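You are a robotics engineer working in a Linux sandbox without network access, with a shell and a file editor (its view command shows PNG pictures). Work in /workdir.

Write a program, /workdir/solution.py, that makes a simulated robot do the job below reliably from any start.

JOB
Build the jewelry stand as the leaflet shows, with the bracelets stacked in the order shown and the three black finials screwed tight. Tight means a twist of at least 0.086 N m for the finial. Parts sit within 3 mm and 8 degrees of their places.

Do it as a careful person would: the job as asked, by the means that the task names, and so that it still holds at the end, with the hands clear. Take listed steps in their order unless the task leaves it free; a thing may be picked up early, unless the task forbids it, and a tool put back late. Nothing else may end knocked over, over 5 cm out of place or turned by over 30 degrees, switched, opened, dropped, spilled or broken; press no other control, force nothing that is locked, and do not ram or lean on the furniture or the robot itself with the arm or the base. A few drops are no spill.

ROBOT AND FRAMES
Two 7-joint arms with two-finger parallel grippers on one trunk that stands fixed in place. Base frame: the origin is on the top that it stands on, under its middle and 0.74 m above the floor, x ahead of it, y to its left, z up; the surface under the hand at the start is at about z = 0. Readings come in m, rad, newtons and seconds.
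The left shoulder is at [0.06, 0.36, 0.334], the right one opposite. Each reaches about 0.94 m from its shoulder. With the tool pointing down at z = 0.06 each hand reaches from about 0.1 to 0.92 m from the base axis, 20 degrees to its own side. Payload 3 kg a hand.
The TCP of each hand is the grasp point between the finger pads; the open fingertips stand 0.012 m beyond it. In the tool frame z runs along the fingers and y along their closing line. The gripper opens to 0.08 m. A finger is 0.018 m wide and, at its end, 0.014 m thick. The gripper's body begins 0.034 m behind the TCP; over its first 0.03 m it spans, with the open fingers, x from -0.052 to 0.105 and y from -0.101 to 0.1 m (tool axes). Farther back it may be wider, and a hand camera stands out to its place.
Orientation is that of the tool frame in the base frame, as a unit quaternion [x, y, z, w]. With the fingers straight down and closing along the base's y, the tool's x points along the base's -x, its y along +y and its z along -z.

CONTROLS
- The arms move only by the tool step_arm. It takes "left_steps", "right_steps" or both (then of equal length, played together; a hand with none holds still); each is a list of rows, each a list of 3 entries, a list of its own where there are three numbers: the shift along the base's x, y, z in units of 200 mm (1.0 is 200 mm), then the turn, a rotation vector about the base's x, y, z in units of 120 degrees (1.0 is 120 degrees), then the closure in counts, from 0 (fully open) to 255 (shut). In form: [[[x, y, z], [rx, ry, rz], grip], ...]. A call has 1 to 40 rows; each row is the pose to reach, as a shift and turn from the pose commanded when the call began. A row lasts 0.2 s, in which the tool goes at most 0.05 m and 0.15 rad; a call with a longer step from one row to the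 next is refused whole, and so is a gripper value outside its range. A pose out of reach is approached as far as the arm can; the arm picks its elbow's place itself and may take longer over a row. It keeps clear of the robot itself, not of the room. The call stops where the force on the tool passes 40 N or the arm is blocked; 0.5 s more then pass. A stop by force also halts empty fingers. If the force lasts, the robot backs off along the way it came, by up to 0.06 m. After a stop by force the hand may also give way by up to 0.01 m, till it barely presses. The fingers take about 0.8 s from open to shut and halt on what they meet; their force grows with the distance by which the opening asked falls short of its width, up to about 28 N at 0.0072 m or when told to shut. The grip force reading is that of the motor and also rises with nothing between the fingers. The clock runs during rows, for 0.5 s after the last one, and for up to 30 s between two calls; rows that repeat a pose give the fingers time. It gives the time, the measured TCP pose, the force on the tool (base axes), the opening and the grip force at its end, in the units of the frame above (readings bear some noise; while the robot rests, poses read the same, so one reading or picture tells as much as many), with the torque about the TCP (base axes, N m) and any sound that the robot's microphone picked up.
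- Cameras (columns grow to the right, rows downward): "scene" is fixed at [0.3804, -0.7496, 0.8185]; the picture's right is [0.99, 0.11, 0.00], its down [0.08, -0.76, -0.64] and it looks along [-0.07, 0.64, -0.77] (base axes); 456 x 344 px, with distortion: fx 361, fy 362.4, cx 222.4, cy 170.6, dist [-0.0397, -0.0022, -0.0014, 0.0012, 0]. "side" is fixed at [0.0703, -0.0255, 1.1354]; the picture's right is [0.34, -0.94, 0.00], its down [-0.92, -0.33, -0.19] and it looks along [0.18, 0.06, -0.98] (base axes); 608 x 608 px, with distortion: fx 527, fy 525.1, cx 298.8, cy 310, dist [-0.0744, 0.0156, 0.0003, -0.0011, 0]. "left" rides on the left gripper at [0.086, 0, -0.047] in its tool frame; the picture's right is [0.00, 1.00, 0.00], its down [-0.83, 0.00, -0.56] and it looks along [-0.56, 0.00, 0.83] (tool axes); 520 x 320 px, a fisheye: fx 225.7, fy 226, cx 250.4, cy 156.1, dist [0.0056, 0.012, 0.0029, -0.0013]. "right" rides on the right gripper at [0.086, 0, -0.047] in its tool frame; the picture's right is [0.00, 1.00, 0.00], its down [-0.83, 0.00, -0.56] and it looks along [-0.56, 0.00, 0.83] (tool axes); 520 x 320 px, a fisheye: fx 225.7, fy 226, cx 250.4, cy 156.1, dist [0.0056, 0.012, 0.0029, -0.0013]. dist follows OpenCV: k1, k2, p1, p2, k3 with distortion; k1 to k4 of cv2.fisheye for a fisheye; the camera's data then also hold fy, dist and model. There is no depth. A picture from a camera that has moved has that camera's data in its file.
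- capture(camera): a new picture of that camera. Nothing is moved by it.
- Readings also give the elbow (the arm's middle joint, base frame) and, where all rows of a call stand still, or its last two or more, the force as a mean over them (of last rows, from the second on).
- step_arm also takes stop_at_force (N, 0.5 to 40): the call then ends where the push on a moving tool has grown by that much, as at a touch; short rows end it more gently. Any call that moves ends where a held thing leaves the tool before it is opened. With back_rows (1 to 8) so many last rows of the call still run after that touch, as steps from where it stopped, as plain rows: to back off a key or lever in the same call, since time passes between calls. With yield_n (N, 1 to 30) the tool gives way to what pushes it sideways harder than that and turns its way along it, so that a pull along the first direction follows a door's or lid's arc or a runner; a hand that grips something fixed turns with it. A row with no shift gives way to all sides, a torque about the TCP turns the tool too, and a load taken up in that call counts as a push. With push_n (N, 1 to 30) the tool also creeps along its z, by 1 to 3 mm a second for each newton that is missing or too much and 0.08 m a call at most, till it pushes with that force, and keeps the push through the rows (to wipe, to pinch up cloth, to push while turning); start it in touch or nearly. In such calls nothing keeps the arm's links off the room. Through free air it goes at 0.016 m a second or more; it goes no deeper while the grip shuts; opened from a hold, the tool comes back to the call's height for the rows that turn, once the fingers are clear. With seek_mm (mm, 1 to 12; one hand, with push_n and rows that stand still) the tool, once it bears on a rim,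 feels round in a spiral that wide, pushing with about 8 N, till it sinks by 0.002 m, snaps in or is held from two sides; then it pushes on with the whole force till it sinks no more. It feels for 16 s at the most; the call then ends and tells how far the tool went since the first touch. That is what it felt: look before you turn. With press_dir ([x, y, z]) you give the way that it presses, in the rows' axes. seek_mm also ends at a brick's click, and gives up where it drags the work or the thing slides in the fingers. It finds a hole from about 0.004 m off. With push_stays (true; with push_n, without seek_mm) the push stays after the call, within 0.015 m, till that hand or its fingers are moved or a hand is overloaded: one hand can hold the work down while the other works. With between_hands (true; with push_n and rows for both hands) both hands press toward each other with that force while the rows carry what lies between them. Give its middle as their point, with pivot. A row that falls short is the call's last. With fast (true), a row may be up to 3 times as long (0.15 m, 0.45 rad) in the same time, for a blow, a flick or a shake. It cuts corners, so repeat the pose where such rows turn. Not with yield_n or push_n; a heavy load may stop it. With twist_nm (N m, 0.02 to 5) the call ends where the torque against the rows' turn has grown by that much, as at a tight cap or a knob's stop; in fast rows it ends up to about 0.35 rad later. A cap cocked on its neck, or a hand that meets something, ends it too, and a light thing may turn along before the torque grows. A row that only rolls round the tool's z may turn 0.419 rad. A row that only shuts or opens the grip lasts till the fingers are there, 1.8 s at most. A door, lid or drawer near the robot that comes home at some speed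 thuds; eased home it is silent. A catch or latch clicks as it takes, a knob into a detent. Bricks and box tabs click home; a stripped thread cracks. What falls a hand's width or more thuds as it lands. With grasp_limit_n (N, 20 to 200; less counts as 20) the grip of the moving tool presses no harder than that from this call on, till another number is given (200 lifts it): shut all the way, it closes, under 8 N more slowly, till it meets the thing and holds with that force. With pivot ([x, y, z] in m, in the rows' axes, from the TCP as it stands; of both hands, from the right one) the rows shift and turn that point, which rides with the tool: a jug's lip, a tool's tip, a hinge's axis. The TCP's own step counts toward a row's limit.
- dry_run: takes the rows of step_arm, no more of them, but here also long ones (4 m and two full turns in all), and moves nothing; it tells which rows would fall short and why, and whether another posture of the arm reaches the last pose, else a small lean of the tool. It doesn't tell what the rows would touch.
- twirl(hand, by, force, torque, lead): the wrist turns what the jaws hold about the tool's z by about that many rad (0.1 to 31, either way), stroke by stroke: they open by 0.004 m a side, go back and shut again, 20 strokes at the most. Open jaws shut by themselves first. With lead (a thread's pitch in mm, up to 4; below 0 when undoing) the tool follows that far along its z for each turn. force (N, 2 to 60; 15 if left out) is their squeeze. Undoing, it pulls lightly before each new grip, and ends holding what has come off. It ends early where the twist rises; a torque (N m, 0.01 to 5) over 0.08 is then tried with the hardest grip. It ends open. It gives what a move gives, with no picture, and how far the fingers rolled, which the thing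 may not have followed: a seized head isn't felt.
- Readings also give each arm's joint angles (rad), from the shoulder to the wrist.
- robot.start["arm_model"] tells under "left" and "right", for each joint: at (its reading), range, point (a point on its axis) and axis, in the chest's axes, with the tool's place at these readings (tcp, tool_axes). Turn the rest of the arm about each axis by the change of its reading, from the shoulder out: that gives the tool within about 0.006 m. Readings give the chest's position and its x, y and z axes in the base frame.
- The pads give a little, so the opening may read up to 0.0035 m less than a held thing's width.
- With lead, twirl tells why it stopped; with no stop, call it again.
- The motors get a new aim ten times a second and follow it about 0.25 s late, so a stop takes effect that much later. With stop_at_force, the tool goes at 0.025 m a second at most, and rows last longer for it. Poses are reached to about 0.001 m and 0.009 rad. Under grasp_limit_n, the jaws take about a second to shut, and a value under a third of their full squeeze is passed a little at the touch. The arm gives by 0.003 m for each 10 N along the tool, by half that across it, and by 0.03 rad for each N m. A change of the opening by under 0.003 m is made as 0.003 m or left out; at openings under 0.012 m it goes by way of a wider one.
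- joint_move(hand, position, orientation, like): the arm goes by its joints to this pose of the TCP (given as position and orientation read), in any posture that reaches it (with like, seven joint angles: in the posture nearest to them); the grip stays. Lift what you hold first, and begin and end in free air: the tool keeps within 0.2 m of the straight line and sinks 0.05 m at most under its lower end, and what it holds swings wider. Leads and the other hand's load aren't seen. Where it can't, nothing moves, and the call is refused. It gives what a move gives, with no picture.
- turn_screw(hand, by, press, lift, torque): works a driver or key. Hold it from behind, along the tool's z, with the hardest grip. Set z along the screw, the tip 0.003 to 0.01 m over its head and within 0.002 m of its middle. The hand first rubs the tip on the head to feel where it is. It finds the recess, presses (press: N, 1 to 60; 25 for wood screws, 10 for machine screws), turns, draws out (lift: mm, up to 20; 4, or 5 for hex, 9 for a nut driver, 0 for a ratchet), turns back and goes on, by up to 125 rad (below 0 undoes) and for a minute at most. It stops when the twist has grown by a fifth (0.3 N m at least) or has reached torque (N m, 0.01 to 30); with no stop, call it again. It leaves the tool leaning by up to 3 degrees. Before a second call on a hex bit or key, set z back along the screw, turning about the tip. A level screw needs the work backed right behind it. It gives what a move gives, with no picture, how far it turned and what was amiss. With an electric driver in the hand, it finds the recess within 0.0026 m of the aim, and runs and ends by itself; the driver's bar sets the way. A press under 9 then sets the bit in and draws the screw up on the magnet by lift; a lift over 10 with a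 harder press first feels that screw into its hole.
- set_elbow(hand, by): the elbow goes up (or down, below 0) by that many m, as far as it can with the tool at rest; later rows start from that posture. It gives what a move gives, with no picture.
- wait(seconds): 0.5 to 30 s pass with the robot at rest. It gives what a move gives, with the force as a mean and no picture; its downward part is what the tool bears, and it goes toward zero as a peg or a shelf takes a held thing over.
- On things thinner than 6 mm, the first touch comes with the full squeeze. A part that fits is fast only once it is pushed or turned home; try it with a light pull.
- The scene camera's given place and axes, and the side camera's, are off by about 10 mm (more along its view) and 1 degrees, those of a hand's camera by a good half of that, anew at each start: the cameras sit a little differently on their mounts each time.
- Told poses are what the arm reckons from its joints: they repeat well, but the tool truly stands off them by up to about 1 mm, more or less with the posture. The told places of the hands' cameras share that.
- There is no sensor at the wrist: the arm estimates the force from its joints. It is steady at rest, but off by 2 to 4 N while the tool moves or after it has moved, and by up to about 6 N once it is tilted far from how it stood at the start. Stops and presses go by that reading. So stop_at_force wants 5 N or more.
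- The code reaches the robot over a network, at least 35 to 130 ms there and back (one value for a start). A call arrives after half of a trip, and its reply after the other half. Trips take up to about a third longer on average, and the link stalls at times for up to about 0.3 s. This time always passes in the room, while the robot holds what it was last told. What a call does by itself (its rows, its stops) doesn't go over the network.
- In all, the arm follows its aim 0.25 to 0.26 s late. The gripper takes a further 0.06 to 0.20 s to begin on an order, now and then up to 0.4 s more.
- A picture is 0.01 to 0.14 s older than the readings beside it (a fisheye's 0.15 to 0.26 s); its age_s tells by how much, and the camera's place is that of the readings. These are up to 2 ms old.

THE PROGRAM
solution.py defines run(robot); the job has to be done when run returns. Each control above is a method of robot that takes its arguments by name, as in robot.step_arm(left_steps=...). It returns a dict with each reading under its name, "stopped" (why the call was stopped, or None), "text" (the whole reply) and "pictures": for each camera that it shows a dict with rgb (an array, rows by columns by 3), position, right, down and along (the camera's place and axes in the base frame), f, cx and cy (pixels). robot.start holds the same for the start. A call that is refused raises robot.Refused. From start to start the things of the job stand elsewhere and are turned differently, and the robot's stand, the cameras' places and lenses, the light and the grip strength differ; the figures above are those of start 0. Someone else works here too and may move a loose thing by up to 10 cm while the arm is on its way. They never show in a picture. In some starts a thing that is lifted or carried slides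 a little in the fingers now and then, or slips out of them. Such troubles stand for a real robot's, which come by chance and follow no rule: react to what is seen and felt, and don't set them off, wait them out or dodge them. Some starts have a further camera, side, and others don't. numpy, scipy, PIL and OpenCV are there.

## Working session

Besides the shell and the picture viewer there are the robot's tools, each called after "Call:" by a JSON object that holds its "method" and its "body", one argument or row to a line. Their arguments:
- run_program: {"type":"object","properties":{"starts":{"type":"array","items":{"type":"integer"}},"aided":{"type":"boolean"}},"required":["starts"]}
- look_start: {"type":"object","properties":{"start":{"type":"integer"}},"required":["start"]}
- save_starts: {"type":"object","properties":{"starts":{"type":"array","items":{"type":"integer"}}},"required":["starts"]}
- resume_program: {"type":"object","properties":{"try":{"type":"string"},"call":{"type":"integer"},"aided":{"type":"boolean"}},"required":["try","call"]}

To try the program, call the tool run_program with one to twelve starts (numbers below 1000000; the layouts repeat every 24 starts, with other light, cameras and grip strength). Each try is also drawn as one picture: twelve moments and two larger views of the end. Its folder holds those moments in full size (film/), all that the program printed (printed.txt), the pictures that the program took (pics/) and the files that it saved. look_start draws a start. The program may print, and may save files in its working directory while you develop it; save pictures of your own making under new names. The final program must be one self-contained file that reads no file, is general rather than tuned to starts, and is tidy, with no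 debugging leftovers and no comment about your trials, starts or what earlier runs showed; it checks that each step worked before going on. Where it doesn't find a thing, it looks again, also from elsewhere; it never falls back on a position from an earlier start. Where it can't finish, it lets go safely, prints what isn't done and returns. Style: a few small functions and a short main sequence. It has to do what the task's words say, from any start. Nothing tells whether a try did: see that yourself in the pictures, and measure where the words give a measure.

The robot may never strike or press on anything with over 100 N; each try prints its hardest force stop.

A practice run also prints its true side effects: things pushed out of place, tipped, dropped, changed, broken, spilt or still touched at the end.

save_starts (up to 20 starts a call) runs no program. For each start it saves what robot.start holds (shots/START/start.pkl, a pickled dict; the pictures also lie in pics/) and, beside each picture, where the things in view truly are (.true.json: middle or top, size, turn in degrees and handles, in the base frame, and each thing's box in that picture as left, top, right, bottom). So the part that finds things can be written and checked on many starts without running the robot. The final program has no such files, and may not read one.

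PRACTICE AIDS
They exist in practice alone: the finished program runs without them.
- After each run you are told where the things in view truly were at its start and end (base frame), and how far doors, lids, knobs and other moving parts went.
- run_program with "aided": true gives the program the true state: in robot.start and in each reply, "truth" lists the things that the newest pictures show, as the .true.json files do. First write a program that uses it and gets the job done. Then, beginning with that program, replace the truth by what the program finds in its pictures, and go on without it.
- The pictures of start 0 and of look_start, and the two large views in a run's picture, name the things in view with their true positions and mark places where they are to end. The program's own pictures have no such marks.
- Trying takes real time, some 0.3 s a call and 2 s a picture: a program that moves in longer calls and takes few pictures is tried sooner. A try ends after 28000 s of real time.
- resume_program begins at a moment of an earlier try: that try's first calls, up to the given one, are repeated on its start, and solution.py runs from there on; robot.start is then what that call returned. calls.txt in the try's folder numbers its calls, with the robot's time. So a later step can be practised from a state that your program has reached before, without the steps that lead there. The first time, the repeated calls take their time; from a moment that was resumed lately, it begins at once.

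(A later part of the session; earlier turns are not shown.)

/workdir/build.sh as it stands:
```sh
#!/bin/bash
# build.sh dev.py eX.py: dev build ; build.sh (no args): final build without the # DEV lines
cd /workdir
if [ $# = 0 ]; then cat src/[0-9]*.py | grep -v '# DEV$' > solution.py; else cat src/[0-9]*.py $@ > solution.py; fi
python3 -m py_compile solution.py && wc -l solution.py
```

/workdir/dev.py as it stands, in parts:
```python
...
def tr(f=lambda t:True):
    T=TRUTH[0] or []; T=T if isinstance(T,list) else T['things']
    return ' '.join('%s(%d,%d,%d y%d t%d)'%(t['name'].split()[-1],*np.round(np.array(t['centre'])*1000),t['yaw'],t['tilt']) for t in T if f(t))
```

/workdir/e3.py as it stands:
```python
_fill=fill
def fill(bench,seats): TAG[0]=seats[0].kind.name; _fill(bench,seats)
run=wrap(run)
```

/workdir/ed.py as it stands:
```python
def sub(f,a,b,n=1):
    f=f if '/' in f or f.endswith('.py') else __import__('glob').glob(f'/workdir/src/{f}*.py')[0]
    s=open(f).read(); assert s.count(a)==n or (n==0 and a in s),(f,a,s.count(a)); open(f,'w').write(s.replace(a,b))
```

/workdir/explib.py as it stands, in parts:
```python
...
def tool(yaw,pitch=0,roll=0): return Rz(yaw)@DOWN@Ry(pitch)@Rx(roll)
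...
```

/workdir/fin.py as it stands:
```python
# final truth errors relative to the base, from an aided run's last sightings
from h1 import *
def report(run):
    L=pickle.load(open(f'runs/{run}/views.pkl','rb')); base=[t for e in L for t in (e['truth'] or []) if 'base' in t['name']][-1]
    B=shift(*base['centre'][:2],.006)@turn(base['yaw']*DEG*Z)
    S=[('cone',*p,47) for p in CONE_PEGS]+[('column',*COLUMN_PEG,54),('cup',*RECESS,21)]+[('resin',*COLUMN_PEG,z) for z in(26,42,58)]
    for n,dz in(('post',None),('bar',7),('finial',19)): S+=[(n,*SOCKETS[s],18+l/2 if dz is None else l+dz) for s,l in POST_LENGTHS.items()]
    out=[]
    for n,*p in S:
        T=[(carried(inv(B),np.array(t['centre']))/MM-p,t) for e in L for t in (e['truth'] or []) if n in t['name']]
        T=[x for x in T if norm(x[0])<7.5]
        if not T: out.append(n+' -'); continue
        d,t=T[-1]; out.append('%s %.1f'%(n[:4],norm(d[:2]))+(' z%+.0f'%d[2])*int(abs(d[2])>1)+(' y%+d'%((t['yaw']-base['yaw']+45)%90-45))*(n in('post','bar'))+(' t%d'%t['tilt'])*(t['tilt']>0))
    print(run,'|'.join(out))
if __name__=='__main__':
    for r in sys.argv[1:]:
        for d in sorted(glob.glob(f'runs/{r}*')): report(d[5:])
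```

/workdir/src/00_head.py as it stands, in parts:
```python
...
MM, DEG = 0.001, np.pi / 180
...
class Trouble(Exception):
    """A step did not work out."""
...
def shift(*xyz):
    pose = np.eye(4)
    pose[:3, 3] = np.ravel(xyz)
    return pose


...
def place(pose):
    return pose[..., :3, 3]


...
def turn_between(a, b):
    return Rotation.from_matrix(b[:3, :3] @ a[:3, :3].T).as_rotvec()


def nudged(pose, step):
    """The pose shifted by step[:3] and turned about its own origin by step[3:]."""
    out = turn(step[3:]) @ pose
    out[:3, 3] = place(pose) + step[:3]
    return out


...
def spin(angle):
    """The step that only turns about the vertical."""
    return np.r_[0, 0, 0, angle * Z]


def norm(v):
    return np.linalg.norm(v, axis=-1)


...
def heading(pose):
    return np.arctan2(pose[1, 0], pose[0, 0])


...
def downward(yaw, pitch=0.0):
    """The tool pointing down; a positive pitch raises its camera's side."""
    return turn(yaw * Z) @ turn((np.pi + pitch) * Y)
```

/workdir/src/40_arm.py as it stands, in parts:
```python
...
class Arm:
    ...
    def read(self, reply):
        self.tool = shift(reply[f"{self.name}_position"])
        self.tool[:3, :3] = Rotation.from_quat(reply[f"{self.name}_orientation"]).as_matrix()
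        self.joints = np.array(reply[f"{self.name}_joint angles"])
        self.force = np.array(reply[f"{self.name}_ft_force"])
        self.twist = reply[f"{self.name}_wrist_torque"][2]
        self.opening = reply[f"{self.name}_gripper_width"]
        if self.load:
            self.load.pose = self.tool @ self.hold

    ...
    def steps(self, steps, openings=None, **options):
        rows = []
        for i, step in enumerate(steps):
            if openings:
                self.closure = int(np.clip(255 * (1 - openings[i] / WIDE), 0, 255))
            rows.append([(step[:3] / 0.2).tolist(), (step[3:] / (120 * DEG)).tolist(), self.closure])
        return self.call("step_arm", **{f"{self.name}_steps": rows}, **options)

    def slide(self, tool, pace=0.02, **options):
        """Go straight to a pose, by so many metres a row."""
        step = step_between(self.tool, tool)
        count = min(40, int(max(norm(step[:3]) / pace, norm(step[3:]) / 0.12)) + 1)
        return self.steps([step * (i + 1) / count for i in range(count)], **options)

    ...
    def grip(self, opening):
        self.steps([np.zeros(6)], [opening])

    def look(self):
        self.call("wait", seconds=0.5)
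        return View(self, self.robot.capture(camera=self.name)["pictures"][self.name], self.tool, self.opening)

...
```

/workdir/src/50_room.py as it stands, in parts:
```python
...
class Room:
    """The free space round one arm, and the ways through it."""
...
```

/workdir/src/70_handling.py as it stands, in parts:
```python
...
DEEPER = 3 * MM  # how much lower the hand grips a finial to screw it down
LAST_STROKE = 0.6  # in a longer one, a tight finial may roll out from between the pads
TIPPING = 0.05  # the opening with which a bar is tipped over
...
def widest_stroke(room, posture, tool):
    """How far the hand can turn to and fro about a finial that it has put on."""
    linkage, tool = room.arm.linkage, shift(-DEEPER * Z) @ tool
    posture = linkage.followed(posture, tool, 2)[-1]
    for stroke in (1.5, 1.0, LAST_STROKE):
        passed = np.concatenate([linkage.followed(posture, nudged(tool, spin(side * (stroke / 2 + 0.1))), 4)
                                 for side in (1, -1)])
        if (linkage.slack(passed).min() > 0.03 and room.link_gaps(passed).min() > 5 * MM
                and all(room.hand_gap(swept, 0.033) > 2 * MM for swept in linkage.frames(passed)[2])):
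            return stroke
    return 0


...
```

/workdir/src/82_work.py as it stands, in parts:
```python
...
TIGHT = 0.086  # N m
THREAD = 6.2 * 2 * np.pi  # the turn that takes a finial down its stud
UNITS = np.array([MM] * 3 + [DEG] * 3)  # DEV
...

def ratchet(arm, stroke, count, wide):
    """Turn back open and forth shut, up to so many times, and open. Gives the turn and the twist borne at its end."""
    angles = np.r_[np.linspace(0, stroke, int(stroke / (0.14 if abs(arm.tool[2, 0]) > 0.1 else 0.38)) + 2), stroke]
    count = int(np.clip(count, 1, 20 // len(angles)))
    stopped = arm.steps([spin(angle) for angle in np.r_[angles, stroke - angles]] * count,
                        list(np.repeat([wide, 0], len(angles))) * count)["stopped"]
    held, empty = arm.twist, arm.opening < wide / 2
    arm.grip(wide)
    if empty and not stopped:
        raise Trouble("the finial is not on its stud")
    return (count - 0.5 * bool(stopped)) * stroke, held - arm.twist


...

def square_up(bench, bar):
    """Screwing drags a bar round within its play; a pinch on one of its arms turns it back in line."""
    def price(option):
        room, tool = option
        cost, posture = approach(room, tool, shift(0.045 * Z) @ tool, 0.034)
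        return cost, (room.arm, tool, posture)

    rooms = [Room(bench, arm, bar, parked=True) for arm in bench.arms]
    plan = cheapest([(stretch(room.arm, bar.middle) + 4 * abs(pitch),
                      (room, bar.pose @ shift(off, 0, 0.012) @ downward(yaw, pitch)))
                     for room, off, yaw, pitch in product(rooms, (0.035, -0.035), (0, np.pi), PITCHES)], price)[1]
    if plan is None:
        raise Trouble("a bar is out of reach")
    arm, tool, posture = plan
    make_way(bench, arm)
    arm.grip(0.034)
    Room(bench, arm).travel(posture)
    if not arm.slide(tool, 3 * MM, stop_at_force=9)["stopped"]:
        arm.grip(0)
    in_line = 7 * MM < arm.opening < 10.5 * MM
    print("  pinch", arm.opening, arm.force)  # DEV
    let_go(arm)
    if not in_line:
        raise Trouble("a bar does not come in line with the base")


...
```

```bash
cd /workdir; python3 - <<'E'
from ed import sub
s=open('src/82_work.py').read()
a=s.index('def ratchet('); b=s.index('def square_up(')
s=s[:a]+'''def run_down(arm, start, stroke, wide):
    """Run a finial down its stud in strokes: back with the fingers open, and forth with them shut."""
    angles = np.r_[np.linspace(0, stroke, int(stroke / (0.14 if abs(start[2, 0]) > 0.1 else 0.38)) + 2), stroke]
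    to_and_fro, openings = [spin(angle) for angle in np.r_[angles, stroke - angles]], np.repeat([wide, 0], len(angles))
    left, astray = int(THREAD / stroke), True
    while left:
        arm.grip(wide)
        if astray:
            arm.slide(start)
        count = min(left, 40 // len(to_and_fro))
        left, astray = left - count, arm.steps(to_and_fro * count, list(openings) * count)["stopped"]
        if arm.opening < wide / 2 and not astray:
            raise Trouble("the finial is not on its stud")


def bears_twist(arm, middle, wide):
    """Turn a finial on a little. Tells whether it stopped the hand with well over the twist that makes it tight."""
    arm.grip(wide)
    for angle in (0.35, 0.25):
        arm.slide(nudged(middle, spin(angle)))
    arm.grip(0)
    stopped = arm.steps([spin(-0.05 * (k + 1)) for k in range(11)], twist_nm=3 * TIGHT)["stopped"]
    print("%.2f%s" % (0.25 - turn_between(middle, arm.tool)[2], "*" * ("torque" in str(stopped))), end=" ")  # DEV
    return "torque" in str(stopped)


def screw_tight(bench, arm, finial):
    """Screw a finial down, with the fingers keeping off the next bar. Tells whether it bore the twist twice running."""
    arm.load, finial.fallen, wide = None, True, (finial.kind.width + 7) * MM
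    middle = downward(heading(arm.tool) + np.pi, np.arcsin(arm.tool[2, 0]) * (abs(arm.tool[2, 0]) > 0.1))
    middle[:3, 3] = place(finial.pose) + (finial.kind.grip * MM - DEEPER) * Z
    stroke = widest_stroke(Room(bench, arm, finial), arm.joints, shift(DEEPER * Z) @ middle) or min(STROKES)
    run_down(arm, nudged(middle, spin(-stroke / 2)), stroke, wide)
    tight = any(bears_twist(arm, middle, wide) and bears_twist(arm, middle, wide) for _ in range(40))
    print("screw", stroke, "%.2f" % np.arcsin(middle[2, 0]))  # DEV
    arm.grip(wide)
    arm.slide(middle)
    return tight


'''+s[b:]
open('src/82_work.py','w').write(s)
sub('82','THREAD = 6.2 * 2 * np.pi','THREAD = 6 * 2 * np.pi')
sub('70','for stroke in (1.5, 1.0, LAST_STROKE):','for stroke in STROKES:')
sub('70','LAST_STROKE = 0.6  # in a longer one, a tight finial may roll out from between the pads','STROKES = 1.5, 1.0, 0.6  # the turns by which it may do so')
sub('40','''        self.twist = reply[f"{self.name}_wrist_torque"][2]
''','')
E
cat > e8.py <<'E'
_st=screw_tight
def screw_tight(bench,arm,f):
    t=_st(bench,arm,f); m=arm.tool
    def yaw():
        arm.look(); return tr(lambda t:('finial' in t['name'] or 'post' in t['name']) and norm((t['centre']-place(m))[:2])<.02)
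    a=yaw()
    for k in range(2):
        arm.slide(nudged(m,spin(.3))); arm.grip(0); arm.slide(nudged(m,spin(-.3))); arm.grip(.031)
    arm.slide(m); print('CHECK',t,a,'->',yaw()); return t
E
./build.sh dev.py e8.py e3.py
```

```text
1831 solution.py
```

Call:
{"method": "run_program", "body": {
  "starts": [17,9,6,15],
  "aided": true
}}

```text
start 17: the program ran to its end; ended at 1607 s after 927 calls; force stops 0; side effects: none; picture: runs/029_start17/film.png
truly, at the start (base frame, m): marble base middle [0.346, 0.05, 0.026], turned -90.0 degrees; bracelet column middle [0.365, -0.172, 0.042], turned 36.0 degrees; resin bracelet middle [0.286, -0.28, 0.014], turned -90.0 degrees; resin bracelet middle [0.217, -0.176, 0.014], turned 71.0 degrees; resin bracelet middle [0.481, -0.31, 0.014], turned 81.0 degrees; ring cone middle [0.476, 0.113, 0.035], turned -104.0 degrees; ring cone middle [0.466, 0.054, 0.035], turned -142.0 degrees; earring cup middle [0.464, -0.025, 0.015], turned -90.0 degrees; tall brass post middle [0.441, 0.305, 0.111], turned -90.0 degrees; necklace bar middle [0.229, 0.235, 0.015], turned -2.0 degrees; medium brass post middle [0.441, 0.36, 0.091], turned -90.0 degrees; necklace bar middle [0.258, 0.47, 0.013], turned 156.0 degrees; short brass post middle [0.441, 0.25, 0.071], turned -90.0 degrees; necklace bar middle [0.38, 0.361, 0.02], turned -116.0 degrees; finial middle [0.199, 0.333, 0.012], turned -15.0 degrees; finial middle [0.243, 0.081, 0.018], turned 111.0 degrees
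truly, at the end (base frame, m): marble base middle [0.346, 0.05, 0.026], turned -90.0 degrees; bracelet column middle [0.32, 0.138, 0.06], turned -55.0 degrees; resin bracelet middle [0.32, 0.138, 0.032], turned 122.0 degrees; resin bracelet middle [0.32, 0.138, 0.048], turned -79.0 degrees; resin bracelet middle [0.32, 0.139, 0.064], turned 111.0 degrees; ring cone middle [0.314, 0.014, 0.053], turned -165.0 degrees; ring cone middle [0.314, 0.062, 0.053], turned 142.0 degrees; earring cup middle [0.318, -0.047, 0.027], turned -31.0 degrees; tall brass post middle [0.394, 0.14, 0.129], turned -90.0 degrees; necklace bar middle [0.394, 0.14, 0.223], turned 90.0 degrees; medium brass post middle [0.394, 0.05, 0.109], turned -178.0 degrees; necklace bar middle [0.394, 0.05, 0.183], turned -90.0 degrees; short brass post middle [0.394, -0.04, 0.089], turned -178.0 degrees; necklace bar middle [0.394, -0.04, 0.143], turned 88.0 degrees; finial middle [0.394, 0.14, 0.235], turned -107.0 degrees; finial middle [0.394, 0.05, 0.195], turned 5.0 degrees

start 9: the program ran to its end; ended at 1782 s after 982 calls; force stops 0; side effects: none; picture: runs/029_start9/film.png
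truly, at the start (base frame, m): marble base middle [0.346, -0.05, 0.026], turned -90.0 degrees; bracelet column middle [0.466, -0.196, 0.042], turned -87.0 degrees; resin bracelet middle [0.199, -0.402, 0.012], turned 161.0 degrees; resin bracelet middle [0.264, -0.269, 0.014], turned 33.0 degrees; resin bracelet middle [0.401, -0.343, 0.014], turned -54.0 degrees; ring cone middle [0.452, 0.051, 0.035], turned 140.0 degrees; ring cone middle [0.399, 0.144, 0.035], turned 165.0 degrees; earring cup middle [0.46, -0.08, 0.015], turned -2.0 degrees; tall brass post middle [0.441, 0.205, 0.111], turned -90.0 degrees; necklace bar middle [0.222, 0.163, 0.015], turned -46.0 degrees; medium brass post middle [0.441, 0.26, 0.091], turned -90.0 degrees; necklace bar middle [0.48, 0.327, 0.015], turned 39.0 degrees; short brass post middle [0.441, 0.15, 0.071], turned -90.0 degrees; necklace bar middle [0.226, 0.045, 0.015], turned 79.0 degrees; finial middle [0.226, 0.388, 0.012], turned -73.0 degrees; finial middle [0.295, 0.247, 0.018], turned 78.0 degrees
truly, at the end (base frame, m): marble base middle [0.347, -0.05, 0.026], turned -90.0 degrees; bracelet column middle [0.32, 0.038, 0.06], turned -39.0 degrees; resin bracelet middle [0.321, 0.038, 0.032], turned -124.0 degrees; resin bracelet middle [0.322, 0.036, 0.048], turned -10.0 degrees; resin bracelet middle [0.318, 0.035, 0.064], turned 27.0 degrees; ring cone middle [0.315, -0.038, 0.053], turned -144.0 degrees; ring cone middle [0.315, -0.085, 0.053], turned -89.0 degrees; earring cup middle [0.319, -0.148, 0.027], turned 44.0 degrees; tall brass post middle [0.395, 0.04, 0.129], turned 91.0 degrees; necklace bar middle [0.394, -0.05, 0.183], turned -89.0 degrees; medium brass post middle [0.395, -0.05, 0.109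], turned -178.0 degrees; necklace bar middle [0.395, -0.139, 0.143], turned 90.0 degrees; short brass post middle [0.395, -0.14, 0.089], turned -88.0 degrees; necklace bar middle [0.394, 0.041, 0.223], turned 91.0 degrees; finial middle [0.395, 0.04, 0.235], turned -166.0 degrees; finial middle [0.395, -0.14, 0.155], turned 80.0 degrees

start 6: the program ran to its end; ended at 1870 s after 1071 calls; force stops 0; side effects: none; picture: runs/029_start6/film.png
truly, at the start (base frame, m): marble base middle [0.252, 0.108, 0.026], turned 90.0 degrees; bracelet column middle [0.407, -0.121, 0.042], turned 178.0 degrees; resin bracelet middle [0.236, -0.23, 0.014], turned -90.0 degrees; resin bracelet middle [0.11, -0.215, 0.008], turned -92.0 degrees; resin bracelet middle [0.332, -0.221, 0.014], turned -173.0 degrees; ring cone middle [0.43, 0.252, 0.035], turned 11.0 degrees; ring cone middle [0.302, -0.11, 0.035], turned 166.0 degrees; earring cup middle [0.389, -0.001, 0.015], turned -123.0 degrees; tall brass post middle [0.391, 0.355, 0.111], turned -90.0 degrees; necklace bar middle [0.301, 0.551, 0.009], turned -178.0 degrees; medium brass post middle [0.391, 0.41, 0.091], turned -90.0 degrees; necklace bar middle [0.297, 0.362, 0.021], turned 31.0 degrees; short brass post middle [0.391, 0.3, 0.071], turned -90.0 degrees; necklace bar middle [0.461, 0.463, 0.009], turned -98.0 degrees; finial middle [0.193, 0.55, 0.012], turned 11.0 degrees; finial middle [0.379, 0.472, 0.018], turned -80.0 degrees
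truly, at the end (base frame, m): marble base middle [0.252, 0.108, 0.026], turned 89.0 degrees; bracelet column middle [0.277, 0.02, 0.06], turned 159.0 degrees; resin bracelet middle [0.277, 0.019, 0.032], turned -137.0 degrees; resin bracelet middle [0.278, 0.02, 0.048], turned -106.0 degrees; resin bracelet middle [0.278, 0.021, 0.064], turned 38.0 degrees; ring cone middle [0.285, 0.144, 0.053], turned -33.0 degrees; ring cone middle [0.284, 0.096, 0.053], turned -89.0 degrees; earring cup middle [0.281, 0.207, 0.027], turned 173.0 degrees; tall brass post middle [0.203, 0.018, 0.129], turned 2.0 degrees; necklace bar middle [0.205, 0.198, 0.143], turned 87.0 degrees; medium brass post middle [0.204, 0.108, 0.109], turned -178.0 degrees; necklace bar middle [0.203, 0.018, 0.223], turned -92.0 degrees; short brass post middle [0.205, 0.198, 0.089], turned -178.0 degrees; necklace bar middle [0.204, 0.108, 0.183], turned 87.0 degrees; finial middle [0.204, 0.108, 0.195], turned -37.0 degrees; finial middle [0.205, 0.198, 0.155], turned 64.0 degrees

start 15: the program ran to its end; ended at 1780 s after 982 calls; force stops 1, the hardest at 40 N; side effects: none; picture: runs/029_start15/film.png
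truly, at the start (base frame, m): marble base middle [0.346, -0.05, 0.026], turned -90.0 degrees; bracelet column middle [0.417, -0.271, 0.042], turned 58.0 degrees; resin bracelet middle [0.219, -0.409, 0.014], turned 121.0 degrees; resin bracelet middle [0.236, -0.273, 0.014], turned 10.0 degrees; resin bracelet middle [0.343, -0.362, 0.014], turned 89.0 degrees; ring cone middle [0.455, 0.057, 0.035], turned 100.0 degrees; ring cone middle [0.447, 0.005, 0.035], turned -108.0 degrees; earring cup middle [0.464, -0.125, 0.015], turned -90.0 degrees; tall brass post middle [0.441, 0.205, 0.111], turned -90.0 degrees; necklace bar middle [0.217, 0.222, 0.018], turned -150.0 degrees; medium brass post middle [0.441, 0.26, 0.091], turned -90.0 degrees; necklace bar middle [0.235, 0.007, 0.015], turned 85.0 degrees; short brass post middle [0.441, 0.15, 0.071], turned -90.0 degrees; necklace bar middle [0.326, 0.19, 0.023], turned -120.0 degrees; finial middle [0.238, 0.397, 0.012], turned 34.0 degrees; finial middle [0.435, 0.365, 0.012], turned -5.0 degrees
truly, at the end (base frame, m): marble base middle [0.346, -0.05, 0.026], turned -90.0 degrees; bracelet column middle [0.32, 0.038, 0.06], turned -61.0 degrees; resin bracelet middle [0.32, 0.039, 0.032], turned -30.0 degrees; resin bracelet middle [0.319, 0.037, 0.048], turned 82.0 degrees; resin bracelet middle [0.321, 0.038, 0.064], turned 131.0 degrees; ring cone middle [0.314, -0.086, 0.053], turned 176.0 degrees; ring cone middle [0.314, -0.038, 0.053], turned -94.0 degrees; earring cup middle [0.319, -0.147, 0.027], turned -45.0 degrees; tall brass post middle [0.394, 0.04, 0.129], turned 90.0 degrees; necklace bar middle [0.394, -0.05, 0.183], turned -90.0 degrees; medium brass post middle [0.394, -0.05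, 0.109], turned -177.0 degrees; necklace bar middle [0.394, 0.041, 0.223], turned 90.0 degrees; short brass post middle [0.394, -0.14, 0.089], turned -88.0 degrees; necklace bar middle [0.394, -0.14, 0.143], turned 90.0 degrees; finial middle [0.394, 0.04, 0.235], turned -66.0 degrees; finial middle [0.394, -0.14, 0.155], turned -144.0 degrees
```

```bash
cd /workdir; ls; ls runs | tail -20; grep -h 'CHECK\|screw' runs/029_*/printed.txt | cut -c1-220 | head -60; python3 fin.py 029
```

```text
__pycache__
all3.sh
build.sh
cam.py
dev.py
dims.py
e1.py
e2.py
e3.py
e4.py
e5.py
e6.py
e7.py
e8.py
ed.py
explib.py
f1.py
f2.py
f3.py
fake.py
fin.py
fitbase.py
fitbase2.py
fithand.py
fitparts.py
good021
good027
h1.py
h2.py
h3.py
h4.py
h5.py
h6.py
h7.py
lay.py
lf.py
mont.py
off.py
p.sh
pics
pk.py
res.py
rf.py
rs.py
runs
s1.py
s2.py
s3.py
s4.py
s5.py
sc.py
shots
solution.py
src
start0
t.py
t1.py
t2.py
t3.py
t4.py
t5.py
t6.py
t7.py
t8.py
t9.py
tab.py
tab.txt
tab2.py
v
v.py
vis0.py
xbase.npy
xleft.npy
026_start34
026_start39
026_start40
027_start56
027_start59
027_start60
027_start61
027_start62
027_start65
027_start66
027_start67
027_start68
027_start69
027_start70
027_start71
028_start66
029_start15
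029_start17
029_start6
029_start9
0.05* screw 1.5 -0.39
CHECK True post(394,-140,89 y-93 t0) finial(394,-140,155 y-140 t0) -> post(395,-140,89 y-90 t0) finial(395,-140,155 y-146 t0)
0.16* screw 1.5 -0.00
CHECK True post(394,-50,109 y177 t0) -> post(394,-50,109 y178 t0)
0.03* screw 1.5 0.58
CHECK True post(394,40,129 y89 t0) finial(394,40,235 y-53 t0) -> post(394,40,129 y88 t0) finial(394,40,235 y-67 t0)
0.55 0.04* 0.05* screw 1.5 -0.00
CHECK True post(394,-40,89 y178 t0) -> post(394,-40,89 y177 t0)
0.42* 0.55 0.07* 0.02* screw 1.5 -0.00
CHECK True post(394,50,109 y177 t0) finial(394,50,195 y2 t0) -> post(394,50,109 y178 t0) finial(394,50,195 y0 t0)
0.54 0.22* 0.03* screw 1.5 0.76
CHECK True post(394,140,129 y-91 t0) finial(394,140,235 y-105 t0) -> post(394,140,129 y-91 t0) finial(394,140,235 y-109 t0)
0.31* 0.49* screw 1.5 -0.00
CHECK True post(205,198,89 y178 t0) finial(205,198,155 y63 t0) -> post(205,198,89 y179 t0) finial(205,198,155 y60 t0)
0.31* 0.54 0.05* 0.03* screw 1.5 -0.00
CHECK True post(204,108,109 y177 t0) finial(204,108,195 y-38 t0) -> post(204,108,109 y178 t0) finial(204,108,195 y-41 t0)
0.54 0.05* 0.04* screw 1.5 0.77
CHECK True post(203,18,129 y-3 t0) -> post(203,18,129 y-2 t0)
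0.54 0.55 0.28* 0.39* screw 1.5 0.39
CHECK True post(395,-140,89 y-93 t0) finial(395,-140,155 y76 t0) -> post(395,-140,89 y-92 t0) finial(395,-140,155 y76 t0)
0.44* 0.14* screw 1.5 0.38
CHECK True post(394,-50,109 y177 t0) -> post(394,-50,109 y178 t0)
0.54 0.04* 0.13* screw 1.5 0.77
CHECK True post(395,40,129 y88 t0) finial(395,41,235 y-167 t0) -> post(395,40,129 y87 t0) finial(395,40,235 y-169 t0)
029_start15 cone 0.0|cone 0.0|colu 0.0|cup 1.4|resi 1.0|resi 1.4|resi 1.0|post 0.0 y-2|post 0.0 y-2|post 0.0 y+0|bar 1.0 y-2|bar 0.0 y-4|bar 1.0 y-2|fini 0.0|finial -|fini 0.0
029_start17 cone 0.0|cone 0.0|colu 0.0|cup 1.0|resi 0.0|resi 0.0|resi 1.0|post 0.0 y-1|post 0.0 y-2|post 0.0 y-3|bar 0.0 y-2|bar 0.0 y-5|bar 0.0 y-8|fini 0.0|fini 0.0|finial -
029_start6 cone 0.6|cone 0.7|colu 0.7|cup 1.7|resi 0.8|resi 1.6|resi 2.1|post 1.0 y-1|post 0.8 y-2|post 1.0 y+0|bar 1.0 y-5|bar 0.8 y-6|bar 1.0 y-6|finial -|fini 0.8|fini 1.0
029_start9 cone 0.0|cone 1.0|colu 1.0|cup 0.0|resi 0.0|resi 2.2|resi 4.2|post 0.0 y-3|post 0.0 y-2|post 0.0 y-2|bar 1.4 y-3|bar 1.0 y-3|bar 1.0 y-5|fini 0.0|finial -|fini 0.0
```

```bash
cd /workdir; wc -l src/*; cat build.sh; cat e3.py; cat e8.py; cat p.sh; cat fin.py
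```

```text
   91 src/00_head.py
  150 src/10_shapes.py
   36 src/15_kinds.py
  187 src/20_vision.py
   75 src/30_kin.py
   98 src/40_arm.py
  181 src/50_room.py
  314 src/60_bench.py
  238 src/70_handling.py
   35 src/80_fit.py
  332 src/82_work.py
   33 src/90_main.py
 1770 total
#!/bin/bash
# build.sh dev.py eX.py: dev build ; build.sh (no args): final build without the # DEV lines
cd /workdir
if [ $# = 0 ]; then cat src/[0-9]*.py | grep -v '# DEV$' > solution.py; else cat src/[0-9]*.py $@ > solution.py; fi
python3 -m py_compile solution.py && wc -l solution.py
_fill=fill
def fill(bench,seats): TAG[0]=seats[0].kind.name; _fill(bench,seats)
run=wrap(run)
_st=screw_tight
def screw_tight(bench,arm,f):
    t=_st(bench,arm,f); m=arm.tool
    def yaw():
        arm.look(); return tr(lambda t:('finial' in t['name'] or 'post' in t['name']) and norm((t['centre']-place(m))[:2])<.02)
    a=yaw()
    for k in range(2):
        arm.slide(nudged(m,spin(.3))); arm.grip(0); arm.slide(nudged(m,spin(-.3))); arm.grip(.031)
    arm.slide(m); print('CHECK',t,a,'->',yaw()); return t
#!/bin/bash
# p.sh RUN [grep-pattern] ; RUN like 012 or 012_start1
if [ -d runs/$1 ]; then F=runs/$1/printed.txt; else F=$(ls runs/$1_*/printed.txt); fi
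for f in $F; do echo "== $(basename $(dirname $f))"; grep -v '^ *$' $f | grep -E "${2:-.}" | tr -s ' ' | cut -c1-${3:-150}; done
# final truth errors relative to the base, from an aided run's last sightings
from h1 import *
def report(run):
    L=pickle.load(open(f'runs/{run}/views.pkl','rb')); base=[t for e in L for t in (e['truth'] or []) if 'base' in t['name']][-1]
    B=shift(*base['centre'][:2],.006)@turn(base['yaw']*DEG*Z)
    S=[('cone',*p,47) for p in CONE_PEGS]+[('column',*COLUMN_PEG,54),('cup',*RECESS,21)]+[('resin',*COLUMN_PEG,z) for z in(26,42,58)]
    for n,dz in(('post',None),('bar',7),('finial',19)): S+=[(n,*SOCKETS[s],18+l/2 if dz is None else l+dz) for s,l in POST_LENGTHS.items()]
    out=[]
    for n,*p in S:
        T=[(carried(inv(B),np.array(t['centre']))/MM-p,t) for e in L for t in (e['truth'] or []) if n in t['name']]
        T=[x for x in T if norm(x[0])<7.5]
        if not T: out.append(n+' -'); continue
        d,t=T[-1]; out.append('%s %.1f'%(n[:4],norm(d[:2]))+(' z%+.0f'%d[2])*int(abs(d[2])>1)+(' y%+d'%((t['yaw']-base['yaw']+45)%90-45))*(n in('post','bar'))+(' t%d'%t['tilt'])*(t['tilt']>0))
    print(run,'|'.join(out))
if __name__=='__main__':
    for r in sys.argv[1:]:
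        for d in sorted(glob.glob(f'runs/{r}*')): report(d[5:])
```

```bash
cd /workdir; cat src/00_head.py src/15_kinds.py src/40_arm.py
```

```text
"""Builds the jewelry stand as its leaflet shows, guided by the two hand cameras."""
from dataclasses import dataclass
from itertools import product

import cv2
import numpy as np
from scipy.optimize import linear_sum_assignment
from scipy.sparse.csgraph import dijkstra
from scipy.spatial import ConvexHull, cKDTree
from scipy.spatial.transform import Rotation

MM, DEG = 0.001, np.pi / 180
X, Y, Z = np.eye(3)
CHANCE = np.random.default_rng(0)


class Trouble(Exception):
    """A step did not work out."""


class Refusal(Trouble):
    """The robot would not make a move."""


# ------------------------------------------------------------------ poses (4 x 4 matrices)

def shift(*xyz):
    pose = np.eye(4)
    pose[:3, 3] = np.ravel(xyz)
    return pose


def turn(rotvec):
    pose = np.eye(4)
    pose[:3, :3] = cv2.Rodrigues(np.asarray(rotvec, float))[0]
    return pose


def inv(pose):
    return np.linalg.inv(pose)


def place(pose):
    return pose[..., :3, 3]


def carried(pose, points):
    return points @ pose[:3, :3].T + pose[:3, 3]


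def turn_between(a, b):
    return Rotation.from_matrix(b[:3, :3] @ a[:3, :3].T).as_rotvec()


def nudged(pose, step):
    """The pose shifted by step[:3] and turned about its own origin by step[3:]."""
    out = turn(step[3:]) @ pose
    out[:3, 3] = place(pose) + step[:3]
    return out


def step_between(a, b):
    return np.r_[place(b) - place(a), turn_between(a, b)]


def spin(angle):
    """The step that only turns about the vertical."""
    return np.r_[0, 0, 0, angle * Z]


def norm(v):
    return np.linalg.norm(v, axis=-1)


def unit(v):
    return v / (norm(v)[..., None] + 1e-12)


def heading(pose):
    return np.arctan2(pose[1, 0], pose[0, 0])


def lean(pose):
    return np.arccos(np.clip(pose[2, 2], -1, 1))


def downward(yaw, pitch=0.0):
    """The tool pointing down; a positive pitch raises its camera's side."""
    return turn(yaw * Z) @ turn((np.pi + pitch) * Y)


@dataclass(eq=False)
class Kind:
    """A sort of part. Heights are in mm over its foot."""
    name: str
    shape: Shape
    count: int
    width: float  # between the pads
    grip: float  # height at which it is held
    entry: float  # height over its seat at which it first meets it
    snug: float  # height over its seat from which on it must be in line with it
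    turns: int = ROUND  # the ways round in which it fits its seat
    small: bool = False  # its pose in the fingers does not show well, so it has to be taken standing flat
    thread: float = 0  # how far it is screwed down


KINDS = {kind.name: kind for kind in [
    Kind("column", COLUMN, 1, 54, 46, 17, 17),
    Kind("cone", CONE, 2, 28, 25.5, 10, 10),
    Kind("cup", CUP, 1, 54, 21.5, 6, 6),
    *(Kind(f"{colour} bracelet", BRACELETS[colour], 1, 76.8, 21, 72, 16) for colour in BRACELET_ORDER),
    *(Kind(f"{size} post", POSTS[size], 1, 12, length - 30, 22, 22, 4) for size, length in POST_LENGTHS.items()),
    Kind("bar", BAR, 3, 18, 13.5, 19, 10, 2, small=True),
    Kind("finial", FINIAL, 3, 23.8, 19.5, 9, 9, small=True, thread=4.8)]}


class Part(Body):
    def __init__(self, kind, pose):
        super().__init__(kind.shape, pose)
        self.kind, self.moves, self.fallen = kind, 0, False

    @property
    def rolled(self):
        """Whether this is a bar that lies on its side or back."""
        return self.shape is BAR and lean(self.pose) > 1.1


# ------------------------------------------------------------------ one arm

WIDE = 0.08
# The hand as boxes in the tool's frame (mm): low and high x, y and z.
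HAND_BOXES = [(-24, 24, -103, 103, -45, -33.5), (-33, 33, -105, 105, -104, -42), (-54, -30, -19, 19, -84, -42.5),
              (30, 85, -12, 12, -99, -62), (76, 106, -20, 20, -75, -47), (85, 116, -20, 20, -87, -59),
              (-45, 45, -45, 45, -160, -96), (-72, -20, -72, 72, -155, -118), (-8, 8, -97, 97, -125, -104)]
FINGER_BOXES = [(-9, 9, 0, 14, -8, 12), (-10.5, 10.5, 0, 21, -20, -5), (-11, 11, 0, 27, -36, -18)]
# The links as balls: the joint that they ride on, their middle and their radius (mm).
LINK_BALLS = [(1, 0, 60, 0, 75), (1, 0, -60, 0, 75), (1, 0, 0, 110, 75), (1, 0, 0, 210, 70),
              (3, 0, 50, 0, 72), (3, 0, -50, 0, 72), (3, -82, 0, 100, 70), (3, -82, 0, 190, 75), (3, -82, 0, 280, 90),
              (4, 0, 55, 0, 62), (4, 0, -55, 0, 62), (6, 0, 0, -35, 58), (6, 0, 0, 40, 55)]
HAND_BALLS = [(6, 0, y, 140, 55) for y in (-70, 0, 70)] + [(6, 90, 0, 140, 45), (6, 0, 0, 190, 60)]
BALLS = LINK_BALLS + HAND_BALLS


def hand_boxes(opening):
    """The hand's boxes as low and high corners."""
    hand, finger = (np.reshape(boxes, (-1, 3, 2)).transpose(0, 2, 1) * MM for boxes in (HAND_BOXES, FINGER_BOXES))
    finger = finger + opening / 2 * Y
    return np.sort(np.r_[hand, finger, finger * [1, -1, 1]], axis=1)


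def hand_corners(opening):
    return hand_boxes(opening)[:, list(product((0, 1), repeat=3)), range(3)].reshape(-1, 3)


class Arm:
    """The controls and readings of one arm, and what it holds."""

    def __init__(self, robot, name):
        self.robot, self.name = robot, name
        self.linkage = Linkage(robot.start["arm_model"][name], robot.start["chest position"])
        self.closure, self.load, self.well_held = 0, None, False
        self.gripped = self.hold = None  # the load's pose in the hand, as it was gripped and as last seen
        self.read(robot.start)
        self.hover = self.tool
        eye = np.eye(4)
        eye[:3] = np.transpose([robot.start["pictures"][name][key] for key in ("right", "down", "along", "position")])
        self.mount = inv(self.tool) @ eye

    def read(self, reply):
        self.tool = shift(reply[f"{self.name}_position"])
        self.tool[:3, :3] = Rotation.from_quat(reply[f"{self.name}_orientation"]).as_matrix()
        self.joints = np.array(reply[f"{self.name}_joint angles"])
        self.force = np.array(reply[f"{self.name}_ft_force"])
        self.opening = reply[f"{self.name}_gripper_width"]
        if self.load:
            self.load.pose = self.tool @ self.hold

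    def call(self, control, **arguments):
        try:
            reply = getattr(self.robot, control)(**arguments)
        except self.robot.Refused as refusal:
            raise Refusal(f"{control} was refused: {refusal}")
        self.read(reply)
        if self.load and self.opening < 0.4 * self.load.kind.width * MM:
            lost, self.load = self.load, None
            lost.pose, lost.fallen = shift((MAT_TOP * MM - lost.skin[:, 2].min()) * Z) @ lost.pose, True
            raise Trouble(f"the {lost.kind.name} slipped out of the fingers")
        return reply

    def steps(self, steps, openings=None, **options):
        rows = []
        for i, step in enumerate(steps):
            if openings:
                self.closure = int(np.clip(255 * (1 - openings[i] / WIDE), 0, 255))
            rows.append([(step[:3] / 0.2).tolist(), (step[3:] / (120 * DEG)).tolist(), self.closure])
        return self.call("step_arm", **{f"{self.name}_steps": rows}, **options)

    def slide(self, tool, pace=0.02, **options):
        """Go straight to a pose, by so many metres a row."""
        step = step_between(self.tool, tool)
        count = min(40, int(max(norm(step[:3]) / pace, norm(step[3:]) / 0.12)) + 1)
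        return self.steps([step * (i + 1) / count for i in range(count)], **options)

    def swing(self, posture):
        tool = self.linkage.frames(posture)[2][0]
        self.call("joint_move", hand=self.name, position=place(tool).tolist(), like=posture.tolist(),
                  orientation=Rotation.from_matrix(tool[:3, :3]).as_quat().tolist())

    def is_at(self, tool):
        return norm(place(tool - self.tool)) < 6 * MM and norm(turn_between(self.tool, tool)) < 2 * DEG

    def grip(self, opening):
        self.steps([np.zeros(6)], [opening])

    def look(self):
        self.call("wait", seconds=0.5)
        return View(self, self.robot.capture(camera=self.name)["pictures"][self.name], self.tool, self.opening)

    def balls(self, postures, table):
        """The middles of the balls in each posture, and their radii."""
        axes, origins, _ = self.linkage.frames(postures)
        middles = [origins[joint] + axes[joint] @ np.multiply(middle, MM) for joint, *middle, _ in table]
        return np.stack(middles, axis=1), np.array(table)[:, 4] * MM
```

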